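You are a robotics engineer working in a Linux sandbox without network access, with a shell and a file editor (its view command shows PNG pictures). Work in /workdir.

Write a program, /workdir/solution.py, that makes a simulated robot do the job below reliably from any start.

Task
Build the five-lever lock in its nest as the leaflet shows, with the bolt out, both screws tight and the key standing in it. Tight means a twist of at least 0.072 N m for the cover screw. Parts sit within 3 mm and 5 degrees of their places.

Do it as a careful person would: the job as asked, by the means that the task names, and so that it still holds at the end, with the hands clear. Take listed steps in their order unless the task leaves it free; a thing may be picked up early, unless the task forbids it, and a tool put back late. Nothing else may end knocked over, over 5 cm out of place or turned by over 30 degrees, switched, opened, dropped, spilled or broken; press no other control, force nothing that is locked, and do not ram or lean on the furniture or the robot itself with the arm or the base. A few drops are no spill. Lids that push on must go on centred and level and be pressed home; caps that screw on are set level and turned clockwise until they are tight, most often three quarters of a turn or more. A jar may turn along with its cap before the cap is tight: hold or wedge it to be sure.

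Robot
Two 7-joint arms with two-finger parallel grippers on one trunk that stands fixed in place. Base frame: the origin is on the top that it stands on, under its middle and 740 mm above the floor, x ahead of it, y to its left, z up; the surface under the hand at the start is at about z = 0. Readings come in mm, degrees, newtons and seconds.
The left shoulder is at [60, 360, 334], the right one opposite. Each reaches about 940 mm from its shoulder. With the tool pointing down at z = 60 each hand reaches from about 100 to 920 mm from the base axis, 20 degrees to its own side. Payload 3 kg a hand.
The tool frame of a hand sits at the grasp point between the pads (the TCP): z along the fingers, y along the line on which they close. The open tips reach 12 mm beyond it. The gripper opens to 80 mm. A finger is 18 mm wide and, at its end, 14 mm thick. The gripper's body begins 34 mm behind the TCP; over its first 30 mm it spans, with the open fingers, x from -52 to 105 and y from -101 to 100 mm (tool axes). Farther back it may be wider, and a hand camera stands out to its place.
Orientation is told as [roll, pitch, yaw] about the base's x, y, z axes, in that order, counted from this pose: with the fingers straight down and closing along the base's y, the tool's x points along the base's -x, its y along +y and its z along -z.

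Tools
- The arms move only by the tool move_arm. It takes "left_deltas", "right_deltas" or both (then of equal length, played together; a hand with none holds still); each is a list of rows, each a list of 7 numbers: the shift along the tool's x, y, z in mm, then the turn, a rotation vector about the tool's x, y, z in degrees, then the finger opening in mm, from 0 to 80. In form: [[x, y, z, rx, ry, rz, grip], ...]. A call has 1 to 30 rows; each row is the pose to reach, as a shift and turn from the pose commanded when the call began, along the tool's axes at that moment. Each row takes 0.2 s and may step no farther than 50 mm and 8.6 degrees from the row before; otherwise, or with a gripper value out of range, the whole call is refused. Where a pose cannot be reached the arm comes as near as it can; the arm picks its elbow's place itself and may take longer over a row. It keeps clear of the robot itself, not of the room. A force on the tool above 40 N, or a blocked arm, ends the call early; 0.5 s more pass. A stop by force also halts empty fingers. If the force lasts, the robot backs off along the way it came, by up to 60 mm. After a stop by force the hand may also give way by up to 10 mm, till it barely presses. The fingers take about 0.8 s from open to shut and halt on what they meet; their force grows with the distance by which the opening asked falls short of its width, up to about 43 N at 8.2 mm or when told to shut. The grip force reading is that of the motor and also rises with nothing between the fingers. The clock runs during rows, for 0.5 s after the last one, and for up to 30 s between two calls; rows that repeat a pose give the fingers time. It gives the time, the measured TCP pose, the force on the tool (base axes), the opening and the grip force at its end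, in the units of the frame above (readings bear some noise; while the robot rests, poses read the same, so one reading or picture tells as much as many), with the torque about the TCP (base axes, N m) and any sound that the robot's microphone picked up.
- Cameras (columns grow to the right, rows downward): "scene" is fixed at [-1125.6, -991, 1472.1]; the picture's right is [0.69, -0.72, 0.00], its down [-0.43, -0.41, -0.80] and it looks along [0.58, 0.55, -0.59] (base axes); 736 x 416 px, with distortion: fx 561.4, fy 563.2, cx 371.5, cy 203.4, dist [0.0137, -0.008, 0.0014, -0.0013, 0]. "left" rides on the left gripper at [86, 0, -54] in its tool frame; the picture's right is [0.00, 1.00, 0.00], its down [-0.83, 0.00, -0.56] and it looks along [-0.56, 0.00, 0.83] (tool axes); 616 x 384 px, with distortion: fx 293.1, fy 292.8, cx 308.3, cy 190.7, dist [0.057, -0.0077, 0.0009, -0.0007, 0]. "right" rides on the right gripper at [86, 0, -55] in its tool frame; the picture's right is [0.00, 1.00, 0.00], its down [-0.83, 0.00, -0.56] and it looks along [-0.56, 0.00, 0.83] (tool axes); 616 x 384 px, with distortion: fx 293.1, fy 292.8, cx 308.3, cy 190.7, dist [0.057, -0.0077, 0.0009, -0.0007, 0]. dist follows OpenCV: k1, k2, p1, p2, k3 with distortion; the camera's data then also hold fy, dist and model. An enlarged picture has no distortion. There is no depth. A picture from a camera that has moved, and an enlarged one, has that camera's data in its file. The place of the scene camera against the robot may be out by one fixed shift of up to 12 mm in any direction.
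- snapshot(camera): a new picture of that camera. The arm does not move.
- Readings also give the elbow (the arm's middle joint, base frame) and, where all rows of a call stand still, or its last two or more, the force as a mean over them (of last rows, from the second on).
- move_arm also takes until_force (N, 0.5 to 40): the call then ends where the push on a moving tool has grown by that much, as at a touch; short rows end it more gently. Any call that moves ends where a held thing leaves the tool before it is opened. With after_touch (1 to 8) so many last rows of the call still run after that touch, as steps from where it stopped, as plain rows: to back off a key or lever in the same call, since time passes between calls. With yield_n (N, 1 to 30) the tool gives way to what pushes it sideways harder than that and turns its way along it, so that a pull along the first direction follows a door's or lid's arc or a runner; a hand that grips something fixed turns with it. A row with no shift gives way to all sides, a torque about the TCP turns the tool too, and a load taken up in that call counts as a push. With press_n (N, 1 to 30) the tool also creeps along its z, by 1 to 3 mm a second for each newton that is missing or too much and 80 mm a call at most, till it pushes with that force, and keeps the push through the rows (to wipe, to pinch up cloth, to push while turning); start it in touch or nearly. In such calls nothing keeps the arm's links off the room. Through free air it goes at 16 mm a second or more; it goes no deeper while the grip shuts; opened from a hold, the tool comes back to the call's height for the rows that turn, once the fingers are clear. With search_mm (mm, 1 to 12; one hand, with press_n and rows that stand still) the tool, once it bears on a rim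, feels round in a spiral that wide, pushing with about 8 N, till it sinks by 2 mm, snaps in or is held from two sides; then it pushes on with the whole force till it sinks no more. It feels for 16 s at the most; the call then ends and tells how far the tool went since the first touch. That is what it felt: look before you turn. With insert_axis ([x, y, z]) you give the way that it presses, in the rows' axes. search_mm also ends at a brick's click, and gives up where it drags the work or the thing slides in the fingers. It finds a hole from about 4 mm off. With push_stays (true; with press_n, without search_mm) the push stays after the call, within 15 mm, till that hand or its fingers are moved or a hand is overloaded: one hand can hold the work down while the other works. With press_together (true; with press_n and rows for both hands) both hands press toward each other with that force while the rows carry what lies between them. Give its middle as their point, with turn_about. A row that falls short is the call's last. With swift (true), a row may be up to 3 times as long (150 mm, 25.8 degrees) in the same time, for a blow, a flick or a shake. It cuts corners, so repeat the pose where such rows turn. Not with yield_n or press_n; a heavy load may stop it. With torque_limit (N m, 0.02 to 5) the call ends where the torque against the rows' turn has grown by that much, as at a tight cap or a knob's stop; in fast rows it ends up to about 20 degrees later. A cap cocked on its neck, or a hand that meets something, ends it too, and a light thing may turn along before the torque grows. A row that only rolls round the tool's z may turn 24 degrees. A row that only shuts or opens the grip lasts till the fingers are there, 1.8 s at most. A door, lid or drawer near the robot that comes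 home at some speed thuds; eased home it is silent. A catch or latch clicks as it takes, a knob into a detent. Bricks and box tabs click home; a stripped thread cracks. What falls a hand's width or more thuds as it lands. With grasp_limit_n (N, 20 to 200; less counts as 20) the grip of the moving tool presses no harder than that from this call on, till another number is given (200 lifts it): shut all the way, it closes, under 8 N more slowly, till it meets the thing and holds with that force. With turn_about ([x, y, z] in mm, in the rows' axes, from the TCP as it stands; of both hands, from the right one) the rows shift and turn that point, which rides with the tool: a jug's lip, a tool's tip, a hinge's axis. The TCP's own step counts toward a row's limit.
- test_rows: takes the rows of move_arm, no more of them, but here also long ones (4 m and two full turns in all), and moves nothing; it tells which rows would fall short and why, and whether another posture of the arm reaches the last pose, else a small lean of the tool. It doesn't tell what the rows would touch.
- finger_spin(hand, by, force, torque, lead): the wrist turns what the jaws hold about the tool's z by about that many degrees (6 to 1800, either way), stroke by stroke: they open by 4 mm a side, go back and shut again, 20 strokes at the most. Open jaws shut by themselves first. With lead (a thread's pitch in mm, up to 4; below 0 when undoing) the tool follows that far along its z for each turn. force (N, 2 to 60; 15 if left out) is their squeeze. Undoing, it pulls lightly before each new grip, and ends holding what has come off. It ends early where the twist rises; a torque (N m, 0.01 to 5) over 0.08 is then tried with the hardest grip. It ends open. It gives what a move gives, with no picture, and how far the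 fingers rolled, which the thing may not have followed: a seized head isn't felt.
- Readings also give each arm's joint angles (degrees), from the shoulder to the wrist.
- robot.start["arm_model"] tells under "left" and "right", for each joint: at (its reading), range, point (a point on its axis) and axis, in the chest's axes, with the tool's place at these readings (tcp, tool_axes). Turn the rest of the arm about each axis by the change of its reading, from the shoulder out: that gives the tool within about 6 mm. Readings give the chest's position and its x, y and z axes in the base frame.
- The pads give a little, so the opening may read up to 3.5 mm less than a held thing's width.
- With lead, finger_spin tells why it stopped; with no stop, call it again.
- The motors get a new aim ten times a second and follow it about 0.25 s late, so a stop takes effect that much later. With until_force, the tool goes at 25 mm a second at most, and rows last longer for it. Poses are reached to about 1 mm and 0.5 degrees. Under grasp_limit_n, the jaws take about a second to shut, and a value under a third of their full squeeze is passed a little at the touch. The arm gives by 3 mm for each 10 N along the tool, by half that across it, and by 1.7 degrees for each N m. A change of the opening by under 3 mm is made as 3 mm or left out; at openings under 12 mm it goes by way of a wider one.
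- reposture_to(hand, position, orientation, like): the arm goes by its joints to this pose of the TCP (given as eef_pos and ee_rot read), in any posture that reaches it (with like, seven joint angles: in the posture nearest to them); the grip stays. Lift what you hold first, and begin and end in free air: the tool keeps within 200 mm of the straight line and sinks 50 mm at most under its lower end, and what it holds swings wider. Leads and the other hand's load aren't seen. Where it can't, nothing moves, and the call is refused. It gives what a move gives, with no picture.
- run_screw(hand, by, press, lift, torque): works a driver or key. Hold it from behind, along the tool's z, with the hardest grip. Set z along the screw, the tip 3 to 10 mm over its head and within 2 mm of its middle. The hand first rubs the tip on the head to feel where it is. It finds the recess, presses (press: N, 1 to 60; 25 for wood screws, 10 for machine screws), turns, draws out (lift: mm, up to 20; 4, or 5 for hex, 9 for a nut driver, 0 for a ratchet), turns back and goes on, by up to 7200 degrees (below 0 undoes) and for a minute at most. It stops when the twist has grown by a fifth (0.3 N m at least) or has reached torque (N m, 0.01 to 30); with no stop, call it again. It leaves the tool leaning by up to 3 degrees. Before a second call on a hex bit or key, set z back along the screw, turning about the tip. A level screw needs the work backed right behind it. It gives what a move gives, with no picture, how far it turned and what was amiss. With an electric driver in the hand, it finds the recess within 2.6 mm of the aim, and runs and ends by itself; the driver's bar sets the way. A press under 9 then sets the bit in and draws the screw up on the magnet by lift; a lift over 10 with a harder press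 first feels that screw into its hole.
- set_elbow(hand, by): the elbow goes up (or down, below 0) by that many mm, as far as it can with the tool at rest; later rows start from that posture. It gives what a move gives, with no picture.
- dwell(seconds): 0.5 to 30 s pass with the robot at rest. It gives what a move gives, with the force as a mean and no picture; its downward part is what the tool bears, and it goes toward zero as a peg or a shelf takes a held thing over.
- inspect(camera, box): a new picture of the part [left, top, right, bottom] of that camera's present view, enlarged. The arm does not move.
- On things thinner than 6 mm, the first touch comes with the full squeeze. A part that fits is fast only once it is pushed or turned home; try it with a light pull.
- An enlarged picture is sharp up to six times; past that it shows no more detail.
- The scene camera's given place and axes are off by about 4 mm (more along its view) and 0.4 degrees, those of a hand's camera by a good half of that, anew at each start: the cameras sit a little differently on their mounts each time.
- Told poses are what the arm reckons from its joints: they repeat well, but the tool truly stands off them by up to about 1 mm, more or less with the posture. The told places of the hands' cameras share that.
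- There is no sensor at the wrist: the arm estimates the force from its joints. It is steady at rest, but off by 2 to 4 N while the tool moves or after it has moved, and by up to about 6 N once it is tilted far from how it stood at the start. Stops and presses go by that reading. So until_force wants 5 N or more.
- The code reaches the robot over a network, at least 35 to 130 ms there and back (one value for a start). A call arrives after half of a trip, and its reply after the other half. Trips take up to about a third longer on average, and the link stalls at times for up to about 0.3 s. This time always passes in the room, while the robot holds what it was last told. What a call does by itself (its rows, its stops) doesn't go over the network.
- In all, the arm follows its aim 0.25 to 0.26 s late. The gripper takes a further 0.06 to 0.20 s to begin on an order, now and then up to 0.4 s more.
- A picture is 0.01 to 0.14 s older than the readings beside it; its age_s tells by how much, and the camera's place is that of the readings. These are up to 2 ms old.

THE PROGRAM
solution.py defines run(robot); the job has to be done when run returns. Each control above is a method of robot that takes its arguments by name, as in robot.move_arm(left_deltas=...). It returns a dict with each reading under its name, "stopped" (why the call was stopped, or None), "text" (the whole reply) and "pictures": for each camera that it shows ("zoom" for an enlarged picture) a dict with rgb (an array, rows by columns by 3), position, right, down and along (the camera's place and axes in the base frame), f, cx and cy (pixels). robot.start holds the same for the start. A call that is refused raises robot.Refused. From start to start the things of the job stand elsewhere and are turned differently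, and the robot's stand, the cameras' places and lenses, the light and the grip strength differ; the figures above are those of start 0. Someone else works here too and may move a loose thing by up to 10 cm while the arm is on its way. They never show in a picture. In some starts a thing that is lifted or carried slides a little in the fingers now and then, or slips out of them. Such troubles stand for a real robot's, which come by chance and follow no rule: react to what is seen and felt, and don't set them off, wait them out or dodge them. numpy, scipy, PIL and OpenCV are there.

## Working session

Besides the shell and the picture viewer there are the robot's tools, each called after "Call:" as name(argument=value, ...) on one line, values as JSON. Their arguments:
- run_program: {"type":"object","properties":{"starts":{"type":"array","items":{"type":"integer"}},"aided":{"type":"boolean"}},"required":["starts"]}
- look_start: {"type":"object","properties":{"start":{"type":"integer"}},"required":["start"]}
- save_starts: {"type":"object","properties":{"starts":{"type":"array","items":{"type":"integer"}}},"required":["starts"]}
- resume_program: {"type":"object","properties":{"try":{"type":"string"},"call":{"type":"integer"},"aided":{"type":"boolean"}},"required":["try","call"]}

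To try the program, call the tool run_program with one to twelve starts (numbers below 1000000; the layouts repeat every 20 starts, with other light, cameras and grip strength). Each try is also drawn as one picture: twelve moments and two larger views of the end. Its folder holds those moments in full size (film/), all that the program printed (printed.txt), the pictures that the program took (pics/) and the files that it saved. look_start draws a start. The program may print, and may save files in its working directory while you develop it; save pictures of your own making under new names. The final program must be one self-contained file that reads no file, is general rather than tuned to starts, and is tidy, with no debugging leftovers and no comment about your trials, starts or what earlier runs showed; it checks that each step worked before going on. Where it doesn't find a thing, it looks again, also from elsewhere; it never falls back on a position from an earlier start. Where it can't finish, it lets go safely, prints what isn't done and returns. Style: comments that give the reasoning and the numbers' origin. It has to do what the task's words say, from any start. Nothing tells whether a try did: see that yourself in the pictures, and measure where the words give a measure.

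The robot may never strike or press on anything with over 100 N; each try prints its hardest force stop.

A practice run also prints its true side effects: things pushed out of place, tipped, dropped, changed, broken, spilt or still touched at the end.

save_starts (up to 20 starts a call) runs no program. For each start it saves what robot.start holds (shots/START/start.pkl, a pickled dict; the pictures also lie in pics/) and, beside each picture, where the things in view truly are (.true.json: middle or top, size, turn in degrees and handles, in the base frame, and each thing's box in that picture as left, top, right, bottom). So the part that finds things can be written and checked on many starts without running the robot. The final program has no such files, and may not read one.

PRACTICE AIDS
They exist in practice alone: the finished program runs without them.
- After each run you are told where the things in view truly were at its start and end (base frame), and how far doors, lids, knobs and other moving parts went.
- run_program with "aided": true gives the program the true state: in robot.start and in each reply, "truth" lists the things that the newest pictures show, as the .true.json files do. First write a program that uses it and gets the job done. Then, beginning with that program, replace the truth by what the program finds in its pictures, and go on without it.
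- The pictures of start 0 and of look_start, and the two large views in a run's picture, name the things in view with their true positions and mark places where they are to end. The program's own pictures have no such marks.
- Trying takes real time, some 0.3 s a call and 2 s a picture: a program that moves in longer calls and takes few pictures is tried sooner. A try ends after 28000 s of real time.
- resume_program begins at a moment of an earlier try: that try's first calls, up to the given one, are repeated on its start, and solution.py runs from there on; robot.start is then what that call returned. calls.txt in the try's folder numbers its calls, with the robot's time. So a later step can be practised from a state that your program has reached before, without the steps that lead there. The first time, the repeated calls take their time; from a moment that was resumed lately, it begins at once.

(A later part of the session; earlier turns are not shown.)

```bash
cd /workdir && cat src/10_geom.py src/20_shapes.py src/30_vision.py
```

```text
import collections
import contextlib
import copy
import dataclasses
import functools
import heapq
import itertools
import math

import cv2
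import numpy as np
from scipy.ndimage import gaussian_filter1d
from scipy.spatial.transform import Rotation


# ----------------------------------------------------------------------------------------------
# Poses: 4 x 4 matrices in mm; angles in degrees
# ----------------------------------------------------------------------------------------------

def frame(place=(0, 0, 0), axes=None):
    T = np.eye(4)
    T[:3, 3] = place
    if axes is not None:
        T[:3, :3] = axes
    return T


def shift(x=0.0, y=0.0, z=0.0):
    return frame((x, y, z))


def turn(rx=0.0, ry=0.0, rz=0.0):
    return frame(axes=Rotation.from_rotvec([rx, ry, rz], degrees=True).as_matrix())


def inv(T):
    return frame(-T[:3, :3].T @ T[:3, 3], T[:3, :3].T)


def apply(T, points):
    return np.asarray(points, float) @ T[:3, :3].T + T[:3, 3]


def to_six(T):
    return np.r_[T[:3, 3], Rotation.from_matrix(T[:3, :3]).as_rotvec(degrees=True)]


def from_six(v):
    return shift(*v[:3]) @ turn(*v[3:])


def apart(A, B):
    """Distance (mm) and angle (degrees) between two poses."""
    v = to_six(inv(A) @ B)
    return np.linalg.norm(v[:3]), np.linalg.norm(v[3:])


def between(A, B, share):
    return A @ from_six(share * to_six(inv(A) @ B))


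def raised(T, dz):
    return shift(z=dz) @ T


def heading(T):
    return math.degrees(math.atan2(T[1, 0], T[0, 0]))


def lean(T):
    """Angle between a frame's z and the vertical."""
    return math.degrees(math.acos(np.clip(T[2, 2], -1, 1)))


def steps(A, B, pace, swing=8.0):
    """Poses on the straight way from A to B, at most pace mm and swing degrees apart."""
    distance, angle = apart(A, B)
    n = max(1, math.ceil(distance / pace), math.ceil(angle / swing))
    return [between(A, B, (i + 1) / n) for i in range(n)]


X, Y, Z = np.eye(3)
DOWN = turn(ry=180)  # the tool with its fingers straight down, closing along y


def tool_pose(place, roll=0.0, pitch=0.0, yaw=0.0):
    return frame(place) @ turn(rz=yaw) @ turn(ry=pitch) @ turn(rx=roll) @ DOWN


# ----------------------------------------------------------------------------------------------
# Edge models.  All sizes were measured in enlarged hand-camera pictures, to about 0.1 mm.
# ----------------------------------------------------------------------------------------------

def arc(cx, cy, r, start=0, end=360, n=24):
    a = np.radians(np.linspace(start, end, n + 1))
    if end - start == 360:
        a = a[:-1]
    return list(zip(cx + r * np.cos(a), cy + r * np.sin(a)))


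def box(x0, x1, y0, y1, r=0.0, n=1):
    if not r:
        return [(x1, y1), (x0, y1), (x0, y0), (x1, y0)]
    return (arc(x1 - r, y1 - r, r, 0, 90, n) + arc(x0 + r, y1 - r, r, 90, 180, n)
            + arc(x0 + r, y0 + r, r, 180, 270, n) + arc(x1 - r, y0 + r, r, 270, 360, n))


def keyhole(cx, cy, r, half, length):
    """A circle with a slot toward -y; the outline starts and ends at the slot's far end."""
    a = math.degrees(math.asin(half / r))
    return [(cx + half, cy - length)] + arc(cx, cy, r, a - 90, 270 - a, 14) + [(cx - half, cy - length)]


class Solid:
    """An outline with holes, drawn out from z0 to z1 of its own frame."""

    def __init__(self, outline, holes, z0, z1, pose):
        self.back = inv(pose)
        self.corners = apply(pose, [(x, y, z) for x, y in outline for z in (z0, z1)])
        self.plain = z1 <= 3 and np.ptp(outline, axis=0).prod() > 1600  # a thin, bare plate: small things show on it
        self.lo = np.r_[np.min(outline, 0) - 1, z0]
        self.hi = np.r_[np.max(outline, 0) + 1, z1]
        self.cells = min(10, 1200 / (self.hi - self.lo)[:2].max())  # map cells per mm
        mask = np.zeros(self.cell(self.hi)[::-1] + 2, np.uint8)
        for points, value in [(outline, 1)] + [(hole, 0) for hole in holes]:
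            cv2.fillPoly(mask, [self.cell(np.array(points))], value)
        inside, outside = (cv2.distanceTransform(m, cv2.DIST_L2, 3) for m in (mask, 1 - mask))
        self.depth = (inside - mask - outside) / self.cells  # mm inside the outline

    def cell(self, P):
        return np.round((P[..., :2] - self.lo[:2]) * self.cells).astype(np.int32)

    def distance(self, points):
        """How far each point is from this; below 0 inside."""
        P = apply(self.back, points)
        nearest = np.clip(P, self.lo, self.hi)
        depth = self.depth[tuple(self.cell(nearest).T[::-1])]
        inside = np.minimum(depth, np.minimum(P[:, 2] - self.lo[2], self.hi[2] - P[:, 2]))
        return np.where(inside > 0, -inside, np.sqrt(((P - nearest) ** 2).sum(1) + np.minimum(depth, 0) ** 2))

    def hides(self, points, eye, inset):
        """Whether the sight line from each point to the eye runs deeper than inset through this."""
        P = apply(self.back, points)
        ray = apply(self.back, eye) - P
        length = np.linalg.norm(ray, axis=1)
        ray /= length[:, None]
        ray[np.abs(ray) < 1e-6] = 1e-6
        ta, tb = (self.lo + [0, 0, inset] - P) / ray, (self.hi - [0, 0, inset] - P) / ray
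        t0 = np.maximum(np.minimum(ta, tb).max(1), 0.3)
        t1 = np.minimum(np.maximum(ta, tb).min(1), length)
        hidden = t1 > t0
        if hidden.any():
            t = t0[hidden, None] + (t1 - t0)[hidden, None] * np.linspace(0, 1, 40)
            cell = self.cell(P[hidden, None, :2] + t[..., None] * ray[hidden, None, :2])
            hidden[hidden] = (self.depth[cell[..., 1], cell[..., 0]] > inset).any(1)
        return hidden


class Shape:
    """Points along the edges of a thing, about step mm apart, and the solids that it is made of."""

    def __init__(self, step):
        self.step = step
        self.points, self.along = np.zeros((0, 3)), np.zeros((0, 3))
        self.faces = np.zeros((0, 2, 3))  # set on round surfaces, which show an edge only in outline
        self.solids = []
        self.pose = np.eye(4)  # frame in which the next pieces are given

    def line(self, a, b, faces=((0, 0, 0), (0, 0, 0))):
        a, b = apply(self.pose, [a, b])
        length = np.linalg.norm(b - a)
        if length > 0.05:
            n = max(1, round(length / self.step))
            self.points = np.r_[self.points, a + (np.arange(n)[:, None] + 0.5) / n * (b - a)]
            self.along = np.r_[self.along, [(b - a) / length] * n]
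            self.faces = np.r_[self.faces, [np.array(faces) @ self.pose[:3, :3].T] * n]

    def loop(self, outline, z, closed=True):
        for a, b in zip(outline, outline[1:] + outline[:1] * closed):
            self.line((*a, z), (*b, z))

    def solid(self, outline, z0, z1, holes=()):
        self.solids.append(Solid(outline, holes, z0, z1, self.pose))

    def prism(self, outline, z0, z1, holes=(), foot=True):
        self.solid(outline, z0, z1, holes)
        for points in (outline, *holes):
            self.loop(points, z1)
            if foot:
                self.loop(points, z0)
            side = np.roll(points, -1, 0) - np.array(points)
            normals = np.c_[side[:, 1], -side[:, 0], 0 * side[:, 0]] / np.linalg.norm(side, axis=1)[:, None]
            for p, before, after in zip(points, np.roll(normals, 1, 0), normals):
                smooth = before @ after > 0.6
                self.line((*p, z0), (*p, z1), (before * smooth, after * smooth))

    def lathe(self, profile, rings, n=24):
        """A turned body from (radius, z) pairs; rings lists the pairs that show as circles."""
        for (r0, z0), (r1, z1) in zip(profile, profile[1:]):
            self.solid(arc(0, 0, min(r0, r1)), z0, z1)
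            for a in np.arange(n) * 2 * np.pi / n:
                faces = [((z1 - z0) * np.cos(b), (z1 - z0) * np.sin(b), r0 - r1) for b in (a - np.pi / n, a + np.pi / n)]
                self.line((r0 * np.cos(a), r0 * np.sin(a), z0), (r1 * np.cos(a), r1 * np.sin(a), z1), faces)
        for i in rings:
            self.loop(arc(0, 0, profile[i][0], n=n), profile[i][1])

    def ball(self):
        """Middle and radius of a ball round the whole."""
        points = np.concatenate([self.points] + [solid.corners for solid in self.solids])
        middle = (points.min(0) + points.max(0)) / 2
        return middle, np.linalg.norm(points - middle, axis=1).max()

    def distance(self, points):
        return np.min([solid.distance(points) for solid in self.solids], 0)

    def hides(self, points, eye, inset):
        hidden = np.zeros(len(points), bool)
        for solid in self.solids:
            hidden |= solid.hides(points, eye, inset)
        return hidden

    def showing(self, eye, most=10000):
        """Indices of edge points that an eye at this place sees, thinned out to about so many."""
        sight = eye - self.points
        sight /= np.linalg.norm(sight, axis=1)[:, None]
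        in_outline = np.einsum('nij,nj->ni', self.faces, sight).prod(1) <= 0
        end_on = np.abs((self.along * sight).sum(1)) > 0.97
        k = np.flatnonzero(in_outline & ~end_on)
        k = k[::1 + len(k) // most]
        return k[~self.hides(self.points[k], eye, 0.15)]


# The case's frame: origin on the bench under its middle, x from the bolt's opening toward the
# pivot, y away from the keyhole.
FLOOR, RIM, BOSS_TOP = 11.0, 32.4, 30.0
PIVOT = (34.0, 12.0)
KEYHOLE = (1.0, -19.0)
BOSSES = ((47.0, 31.0), (-47.0, -31.0))


def case_shape():
    s = Shape(1.5)
    outer = box(-58, 58, -42, 42, 3, 3)
    inner = [(-58, 25.6), (-55, 25.6), (-55, 39), (55, 39), (55, -39), (-55, -39), (-55, -1.6), (-58, -1.6)]
    s.solid(outer, 0, FLOOR)
    s.prism(outer[:8] + inner + outer[8:], FLOOR, RIM, foot=False)
    s.loop(inner, FLOOR, closed=False)
    for x, y in BOSSES:
        s.prism(arc(x, y, 5), FLOOR, BOSS_TOP - 0.5, [arc(x, y, 2.35)], foot=False)
    s.prism(arc(*PIVOT, 3.5), FLOOR, 26.5, foot=False)
    s.prism(arc(*PIVOT, 1.65), 26.5, 29.75, foot=False)
    s.prism(keyhole(*KEYHOLE, 10.65, 7.95, 11) + keyhole(*KEYHOLE, 8.05, 5.1, 11)[::-1], FLOOR, 13.9, foot=False)
    return s


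def nest_shape():
    """In the case's frame."""
    s = Shape(3.0)
    s.prism(box(-80, 80, -62.2, 62.2), 0, 8, foot=False)
    for sx, sy in itertools.product((-1, 1), repeat=2):
        corner = ((45, 42.3), (58.3, 42.3), (58.3, 30), (64.3, 30), (64.3, 48.3), (45, 48.3))
        s.solid([(sx * x, sy * y) for x, y in corner], 8, 16)
        s.solid(arc(sx * 73, sy * 55, 4.5), 8, 11)
    return s


def rack_shape():
    s = Shape(3.0)
    s.prism(box(-155, 155, -42, 42), 0, 4, foot=False)
    for y in (-10.2, 19.9):
        s.prism(box(-140, 140, y - 3, y + 3), 4, 12, foot=False)
    return s


def block_shape():
    s = Shape(1.5)
    s.prism(box(-57, 57, -18.5, 18.5), 0, 3.5, foot=False)
    s.prism(box(-42, 42, -18.5, 18.5), 3.5, 27, foot=False)
    for x in (-4, -30):
        s.loop(arc(x, 2, 2.5, n=8), 27)
    return s


def leaflet_shape():
    """An A3 sheet that leans back toward +x on a folded foot."""
    s = Shape(6.0)
    corners = [(-96, -210, 0), (-96, 210, 0), (47, 210, 265), (47, -210, 265)]
    for a, b in zip(corners, corners[1:] + corners[:1]):
        s.line(a, b)
    s.pose = turn(rx=90)
    s.solid([(-96, 0), (47, 265), (96, 0)], -210, 210)
    return s


def carton_shape():
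    s = Shape(4.0)
    s.prism(box(-80, 80, -60, 60), 0, 90)
    return s


def post_shape(*stages):
    """A stack of cylinders, each given as (radius, top)."""
    s = Shape(30.0)
    for radius, top in stages:
        s.prism(arc(0, 0, radius), 0, top, foot=False)
    return s


def bolt_shape():
    s = Shape(1.0)
    s.prism(box(-57, -21.7, -13, 13, 0.8), 0, 18)
    s.prism(box(-21.7, 56.9, -11, 11), 0, 2.9, [arc(49.3, 0, 4.1, -90, 90, 4) + arc(36.4, 0, 4.1, 90, 270, 4)])
    s.prism(box(2.2, 6.2, -2, 2), 2.9, 15.2)  # the stump
    s.loop(box(3.2, 5.2, -1, 1), 17.9)
    return s


def lever_shape(belly, gate):
    """Origin in the pivot hole.  The five differ in the belly's depth and the gate's place."""
    s = Shape(0.9)
    outline = ([(-54, 12), (-54, -12), (-40, -12), (-35.8, -12 - belly), (-27.8, -12 - belly), (-20.3, -12)]
               + arc(0, 0, 8, -72, 72, 6) + [(-20.1, 12)])
    window = [(-48.6, 5.9), (-48.6, -5.9), (-41.3, -5.9), (-41.3, gate - 2.25), (-35.6, gate - 2.25), (-35.6, -5.9),
              (-28.4, -5.9), (-28.4, 5.9), (-35.6, 5.9), (-35.6, gate + 2.25), (-41.3, gate + 2.25), (-41.3, 5.9)]
    s.prism(outline, 0, 2, [window, arc(0, 0, 4.15, n=8)], foot=False)
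    s.loop(arc(*DOT, 7), 2)
    for side in (-1, 1):  # the spring
        s.loop([(x + 0.38 * side, y + 0.5 * side) for x, y in ((1.1, 7.6), (-8.2, 16.1), (-22.6, 25.1))], 1.7, False)
    return s


def curtain_shape():
    s = Shape(0.6)
    s.prism(keyhole(0, 0, 7.5, 4.6, 11.4) + keyhole(0, 0, 3.4, 2.1, 11.4)[::-1], 0, 18.5)
    return s


def cover_shape(s):
    """Add the cover to the shape s."""
    x, y = KEYHOLE
    s.prism(box(-54.55, 54.55, -38.6, 38.6, 1.5), 0, 2.4, [arc(*b, 3.0, n=8) for b in BOSSES])
    s.prism(arc(x, y, 8.4, 0, 180, 8) + arc(x, y - 8.1, 8.4, 180, 360, 8), 2.4, 14.3, [keyhole(x, y, 3.42, 2.05, 11.7)])
    s.prism(box(-40.2, 4.0, 11.95, 24.1), 2.3, 2.4, foot=False)  # the label
    return s


def shut_case_shape():
    s = case_shape()
    s.pose = shift(z=BOSS_TOP)
    return cover_shape(s)


def screw_shape(shank=True):
    """An M5 x 12 pan head screw; origin under the head, z from the tip toward the head."""
    s = Shape(0.5)
    if shank:
        s.lathe([(1.75, -12), (2.45, -10.8), (2.45, 0)], [0])
    s.lathe([(4.6, 0), (4.6, 3.0), (3.4, 4.2)], [0, 1, 2])
    return s


def key_shape():
    """Origin at the tip, z up the shaft, the bit toward -y as in the keyhole."""
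    s = Shape(0.7)
    s.lathe([(1.9, 0), (2.9, 1.5), (2.9, 52.3)], [0, 1])
    s.pose = turn(ry=-90)  # from here on, x runs up the shaft
    cuts = [(3.9 + 2.32 * (i + end), -depth) for i, depth in enumerate((9.7, 7.3, 8.9, 10.5, 8.1)) for end in (0, 1)]
    s.prism([(3.9, -2), *cuts, (15.5, -2)], -1.3, 1.3)
    s.prism(arc(63.1, 0, 13), -2, 2, [arc(65.1, 0, 6.5)])
    return s


def driver_shape():
    """Origin at the tip, z toward the handle's end."""
    s = Shape(1.5)
    s.lathe([(0.8, 0), (2.85, 4.2), (3.0, 15.8), (3.05, 100)], [2])
    s.lathe([(6, 100), (10.6, 103), (12.3, 106), (13.1, 110), (12.1, 121), (12.4, 126.3), (14.2, 136), (15.9, 148),
             (16.2, 189), (15.9, 196), (15.0, 199), (12.8, 202), (7, 205)], [5, 8])
    return s


@functools.lru_cache(maxsize=None)
def jaws_shape(gap):
    """Both fingers in the tool's frame: the pads' sharp edges, and the whole as a screen."""
    s = Shape(0.5)
    for side in (-1, 1):
        s.pose = shift(y=side * gap / 2)
        for a, b in (((8.96, 9.47, -4.7), (8.87, 9.53, 8.4)), ((8.82, 14.47, -4.8), (8.62, 14.45, 8.3)),
                     ((8.95, 8.8, -5.70), (8.75, 1.0, -5.57)), ((-8.75, 0.9, -5.58), (-8.82, 7.9, -5.74)),
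                     ((6.91, 1.0, 10.97), (7.02, 8.9, 11.10))):
< truncated lines 393-413 >
...-----------------------------------------------------------------------

def told_camera(picture):
    axes = np.array([picture['right'], picture['down'], picture['along']], float).T
    return frame(picture['position'], Rotation.from_matrix(axes).as_matrix())


class View:
    """An undistorted picture, the pose of its camera (eye), and the hand that took it."""

    def __init__(self, picture, eye, hand, tool):
        self.rgb = picture['rgb']
        self.image = cv2.GaussianBlur(self.rgb.astype(np.float32), (0, 0), 0.6)
        self.eye, self.hand, self.tool = eye, hand, tool
        self.screens = [(jaws_shape(hand.gap), tool)]  # (shape, pose) of what blocks the sight
        self.gap = hand.gap  #DEV
        self.focal, self.centre = picture['f'], np.array([picture['cx'], picture['cy']], float)
        self.size = np.array(self.rgb.shape[1::-1])

    def project(self, points):
        Q = apply(inv(self.eye), points)
        return self.centre + self.focal * Q[..., :2] / np.maximum(Q[..., 2:], 1)

    def inside(self, pixels, margin=3):
        return (pixels > margin).all(-1) & (pixels < self.size - 1 - margin).all(-1)

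    def colours(self, pixels):
        pixels = pixels.astype(np.float32)
        return cv2.remap(self.image, pixels[..., 0], pixels[..., 1], cv2.INTER_LINEAR, borderMode=cv2.BORDER_REPLICATE)

    def scale(self, points):
        """Pixels per mm at these points."""
        return self.focal / np.linalg.norm(points - self.eye[:3, 3], axis=-1)

    def screened(self, points, screens=()):
        hidden = np.zeros(len(points), bool)
        for shape, T in [*self.screens, *screens]:
            back = inv(T)
            P, eye = apply(back, points), apply(back, self.eye[:3, 3])
            middle, radius = shape.ball
            ray = (P - eye) / np.linalg.norm(P - eye, axis=1)[:, None]
            near = np.linalg.norm(np.cross(ray, middle - eye), axis=1) < radius
            if near.any():
                hidden[near] |= shape.hides(P[near], eye, -0.05)
        return hidden

    def unexplained(self, screens=(), margin=0.0):
        """A mask of the picture without the screens and so many mm round them."""
        mask = np.ones(self.size[::-1], np.uint8)
        for shape, T in [*self.screens, *screens]:
            width = int(np.clip(margin * self.scale(T[:3, 3]), 2, 12))
            for solid in shape.solids:
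                if not solid.plain and apply(inv(self.eye) @ T, solid.corners)[:, 2].min() > 20:
                    hull = cv2.convexHull(self.project(apply(T, solid.corners)).astype(np.int32))
                    cv2.fillPoly(mask, [hull], 0)
                    cv2.polylines(mask, [hull], True, 0, 2 * width)
            for pixel in self.project(apply(T, shape.points)).astype(int).tolist():
                cv2.circle(mask, pixel, width, 0, -1)
        return mask

    def visible(self, shape, T, screens=()):
        """Indices of the edge points that should show."""
        k = shape.showing(apply(inv(T), self.eye[:3, 3]))
        k = k[self.inside(self.project(apply(T, shape.points[k])))]
        return k[~self.screened(apply(T, shape.points[k]), screens)]

    def tangents(self, shape, T, k):
        pixels = self.project(apply(T, shape.points[k]))
        step = self.project(apply(T, shape.points[k] + 0.1 * shape.along[k])) - pixels
        return pixels, step / np.linalg.norm(step, axis=1)[:, None]

    def edges(self, shape, T, k, reach):
        """The best picture edge within reach mm across each point: its pixel, normal and a weight of 0 to 1."""
        pixels, tangent = self.tangents(shape, T, k)
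        normal = np.c_[-tangent[:, 1], tangent[:, 0]]
        scale = np.median(self.scale(apply(T, shape.points[k])))
        r = max(reach * scale, 1.5)
        s = np.arange(-int(r + 5), int(r + 5) + 1)
        across = pixels[:, None] + s[None, :, None] * normal[:, None]
        spread = 0.3 * min(shape.step * scale, 10)
        profile = np.mean([self.colours(across + a * spread * tangent[:, None]) for a in (-1, -0.5, 0, 0.5, 1)], 0)
        slope = np.linalg.norm(gaussian_filter1d(profile, 0.9, axis=1, order=1), axis=2)
        peak = (slope > np.roll(slope, 1, 1)) & (slope >= np.roll(slope, -1, 1)) & (np.abs(s) <= r)
        # Near edges count for more, and strong ones only a little more, so that highlights don't win.
        j = (peak * np.minimum(slope, 3 + 0.25 * slope) * np.exp(-(s / r) ** 2)).argmax(1)
        i = np.arange(len(k))
        a, b, c = slope[i, j - 1], slope[i, j], slope[i, (j + 1) % len(s)]
        offset = s[j] + np.clip(0.5 * (a - c) / np.minimum(a - 2 * b + c, -1e-6), -0.5, 0.5)
        grain = max(0.5, 1.5 * np.percentile(slope, 30))
        weight = peak[i, j] * np.clip((b - grain) / (2 * grain), 0, 1)
        return pixels + offset[:, None] * normal, normal, weight

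    def agreement(self, shape, T, screens=()):
        """The share of the expected edges that are there, with the right direction."""
        k = self.visible(shape, T, screens)
        if len(k) < 5:
            return 0.0
        pixels, tangent = self.tangents(shape, T, k)
        found, normal, weight = self.edges(shape, T, k, 0.35)
        across, along = (np.linalg.norm(self.colours((found + step)[None]) - self.colours((found - step)[None]), axis=2)[0]
                         for step in (normal, tangent))
        # A pose that is mostly out of sight must not pass on a few edges.
        expected = max(len(k), 0.4 * len(shape.showing(apply(inv(T), self.eye[:3, 3]))))
        return (weight * (across > 1.5 * along)).sum() / expected


class Fit:
    """A pose found in pictures; its quality is the share of the expected edges that were there."""

    def __init__(self, pose, views, shape, screens=()):
        self.pose, self.views = pose, views
        self.quality = np.mean([view.agreement(shape, pose, screens) for view in views])
        # Hidden edges count against a fit here, or one that is sunk into a screen would win.
        self.merit = self.quality + np.mean([view.agreement(shape, pose) for view in views])
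        self.shape = shape  #DEV


def best(fits):
    return max(fits, key=lambda fit: fit.merit, default=None)


def refine(views, shape, guess, spread, reaches=(2.0, 1.2, 0.8, 0.5, 0.35, 0.3), screens=(), about=None):
    """Move the guess till the shape's edges lie on those of the pictures.

    spread tells how far it is likely to be off (mm and degrees), along and about the axes of the
    frame `about`; by default those of the base, at the shape's origin.
    """
    about = frame(guess[:3, 3]) if about is None else about
    rest = inv(about) @ guess
    prior = np.diag(1 / np.square(np.asarray(spread, float)))
    x = np.zeros(6)
    for reach in reaches:
        T = about @ from_six(x) @ rest
        nudged = [about @ from_six(x + 0.01 * e) @ rest for e in np.eye(6)]
        H, g = prior.copy(), -prior @ x
        for view in views:
            k = view.visible(shape, T, screens)
            if len(k) < 5:
                continue
            found, normal, weight = view.edges(shape, T, k, reach)
            scale = view.scale(apply(T, shape.points[k]))
            misses = [((view.project(apply(U, shape.points[k])) - found) * normal).sum(1) / scale for U in [T] + nudged]
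            J = (np.array(misses[1:]) - misses[0]).T / 0.01
            # Neighbouring points share their errors, so each counts as good to 0.3 mm only.
            weight = weight / (1 + (misses[0] / (0.5 * reach)) ** 2) ** 2 / 0.3 ** 2
            H += J.T @ (weight[:, None] * J)
            g -= J.T @ (weight * misses[0])
        x += np.linalg.solve(H, g)
    return Fit(about @ from_six(x) @ rest, views, shape, screens)


def scan(view, shape, guesses, reach, cell, keep=4, mask=None, plane=np.eye(4)):
    """Slide each guessed pose up to reach mm along the plane's x and y; return the best (score, pose).

    The picture is redrawn on a few planes at the heights of the shape's edges, where sliding the
    thing just shifts its edges.  The score compares edge directions only, so it depends on neither
    light nor colour.
    """
    eye = apply(inv(plane), view.eye[:3, 3])
    centre = apply(inv(plane) @ guesses[0], shape.ball[0])
    spacing = 1.5 * cell * abs(eye[2] - centre[2]) / reach  # keeps the parallax under a cell
    templates = []
    for T in guesses:
        k = shape.showing(apply(inv(T), view.eye[:3, 3]), 160)
        U = inv(plane) @ T
        ray, along = apply(U, shape.points[k]) - eye, shape.along[k] @ U[:3, :3].T
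        layer = np.round((eye[2] + ray[:, 2] - centre[2]) / spacing).astype(int)
        ray /= ray[:, 2:]
        spot = eye + ray * (centre[2] + layer * spacing - eye[2])[:, None]
        along = along - ray * along[:, 2:]
        doubled = np.exp(2j * np.arctan2(along[:, 1], along[:, 0]))
        direction = np.round(np.angle(doubled) / np.pi * 6).astype(int) % 12
        crosswise = (doubled * doubled.sum().conj()).real < 0
        templates.append(np.c_[crosswise, layer, direction, np.round((spot - centre)[:, :2] / cell).astype(int)])
    r, pad = math.ceil(reach / cell), int(np.abs(np.concatenate(templates)[:, 3:]).max())
    zoom = min(1.0, 1.3 / (cell * view.scale(apply(plane, centre))))
    image, mask = (cv2.resize(a, None, fx=zoom, fy=zoom, interpolation=cv2.INTER_AREA)
                   for a in (view.image, np.float32(view.unexplained() if mask is None else mask)))
    corners = np.array([(-1, -1), (1, -1), (1, 1), (-1, 1)], np.float32) * (r + pad)

    @functools.lru_cache(maxsize=None)
    def field(layer):
        pixels = view.project(apply(plane, centre + np.c_[corners * cell, [layer * spacing] * 4]))
        warp = cv2.getPerspectiveTransform(corners + (r + pad), ((pixels + 0.5) * zoom - 0.5).astype(np.float32))
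        flat, seen = (cv2.warpPerspective(a, warp, (2 * (r + pad) + 1,) * 2, flags=cv2.INTER_LINEAR | cv2.WARP_INVERSE_MAP)
                      for a in (image, mask))
        gx, gy = cv2.Sobel(flat, -1, 1, 0, scale=1 / 8), cv2.Sobel(flat, -1, 0, 1, scale=1 / 8)
        xx, yy, xy = (cv2.transform(a * b, np.ones((1, 3))) for a, b in ((gx, gx), (gy, gy), (gx, gy)))
        norm = xx + yy + 12 + 4 * np.median((xx + yy)[::4, ::4])
        return [cv2.GaussianBlur(cv2.erode(seen, None) * a / norm, (0, 0), 0.8) for a in (yy - xx, -2 * xy)]

    @functools.lru_cache(maxsize=None)
    def response(layer, direction):
        a = direction * np.pi / 6
        return cv2.addWeighted(field(layer)[0], 100 * np.cos(a), field(layer)[1], 100 * np.sin(a), 0, dtype=cv2.CV_16S)

    peaks = []
    for T, template in zip(guesses, templates):
        sums = np.zeros((2, 2 * r + 1, 2 * r + 1), np.int16)
        for group, layer, direction, u, v in (template + (0, 0, 0, pad, pad)).tolist():
            sums[group] += response(layer, direction)[v:v + 2 * r + 1, u:u + 2 * r + 1]
        # Lengthwise and crosswise edges both have to be there, or any long line would score well.
        score = cv2.multiply(np.maximum(sums[0], 0), sums[1], dtype=cv2.CV_32F)
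        full = 100 ** 2 * (np.bincount(template[:, 0], minlength=2) + 2).prod()
        for _ in range(min(keep, math.ceil(reach / shape.ball[1]))):
            _, top, _, (u, v) = cv2.minMaxLoc(score)
            peaks.append((math.sqrt(max(top, 0) / full), plane @ shift((u - r) * cell, (v - r) * cell) @ inv(plane) @ T))
            cv2.circle(score, (u, v), int(shape.ball[1] / cell), 0, -1)
    return distinct(peaks, shape, 4 * cell, keep)


def distinct(peaks, shape, within, keep):
    """The best of these (score, pose), without those whose points all lie near a better one's."""
    probes, kept, seen = shape.points[::len(shape.points) // 12], [], []
    for score, T in sorted(peaks, key=lambda peak: -peak[0]):
        P = apply(T, probes)
        if len(kept) < keep and all(np.linalg.norm(P - Q, axis=1).max() > within for Q in seen):
            kept.append((score, T))
            seen.append(P)
    return kept


def spun(shape, T, cell, sweep=180):
    """The pose T, turned about the vertical in steps that move no point by more than 2.5 cells."""
    middle, radius = shape.ball
    n = math.ceil(math.radians(sweep) * radius / (2.5 * cell))
    about = frame(apply(T, middle))
    return [about @ turn(rz=a) @ inv(about) @ T for a in np.linspace(-sweep, sweep, 2 * n + 1)[sweep == 180:]]


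def hue_match(view, shape, T, reach=0.0):
    """Slide a pose by up to reach mm till it covers a patch whose hue differs from the ground; return (score, pose).

    This is for bright steel: its rim mirrors the bench, and its shadow has sharper edges than it has itself.
    """
    eye, middle, cell = view.eye[:3, 3], apply(T, shape.ball[0]), 0.35
    sight = (middle - eye) / np.linalg.norm(middle - eye)
    across = np.linalg.svd(sight[None])[2][1:]
    n, r = round((shape.ball[1] + 2) / cell), round(reach / cell)
    grid = middle + cell * np.dstack(np.mgrid[-n - r:n + r + 1, -n - r:n + r + 1]) @ across
    hue = np.log(cv2.GaussianBlur(view.colours(view.project(grid)), (0, 0), 0.7) + 6)
    hue -= hue.mean(2, keepdims=True)
    inner = np.s_[r:r + 2 * n + 1, r:r + 2 * n + 1]
    behind = apply(inv(T), eye + 1.5 * (grid[inner].reshape(-1, 3) - eye))
    body = np.uint8(shape.hides(behind, apply(inv(T), eye), -0.1)).reshape(2 * n + 1, -1)
    inside, outside = (cell * cv2.distanceTransform(mask, cv2.DIST_L2, 3) for mask in (body, 1 - body))
    core, halo = inside > 1, (outside > 0) & (outside < 2)
    ground = np.median(hue[inner][halo], 0)
    contrast = np.linalg.norm(hue[inner][core] - ground, axis=1)
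    grey = np.median(hue[inner][core][contrast >= np.median(contrast)], 0)
    alike = np.exp(-(np.linalg.norm(hue - grey, axis=2) / max(0.6 * np.linalg.norm(grey - ground), 0.07)) ** 4)
    scores = cv2.matchTemplate(np.float32(alike), np.float32(core / core.sum() - halo / halo.sum()), cv2.TM_CCORR)
    _, score, _, (v, u) = cv2.minMaxLoc(scores)
    ray = middle + cell * np.array([u - r, v - r]) @ across - eye
    return score, shift(*(eye + ray * (middle - eye)[2] / ray[2] - middle)) @ T


def spots(view, screens, z=4.0, keep=12):
    """Places at height z where something small and unexplained shows: (strength, place), best first."""
    mask = view.unexplained(screens, 3.0)
    gx, gy = (cv2.Sobel(view.image.mean(2), -1, *order, scale=1 / 8) for order in ((1, 0), (0, 1)))
    weight = mask / (gx * gx + gy * gy + 25)
    px = view.focal / (view.eye[2, 3] - z)
    xx, yy, xy = (cv2.GaussianBlur(a * weight, (0, 0), 4 * px) for a in (gx * gx, gy * gy, gx * gy))
    strength = (xx + yy) / 2 - np.hypot((xx - yy) / 2, xy)  # great only where edges run in all directions
    found = []
    for _ in range(keep):
        _, top, _, pixel = cv2.minMaxLoc(strength)
        ray = view.eye[:3, :3] @ np.r_[(pixel - view.centre) / view.focal, 1]
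        found.append((top, view.eye[:3, 3] + ray * (z - view.eye[2, 3]) / ray[2]))
        cv2.circle(strength, pixel, int(18 * px), 0, -1)
    return found
```

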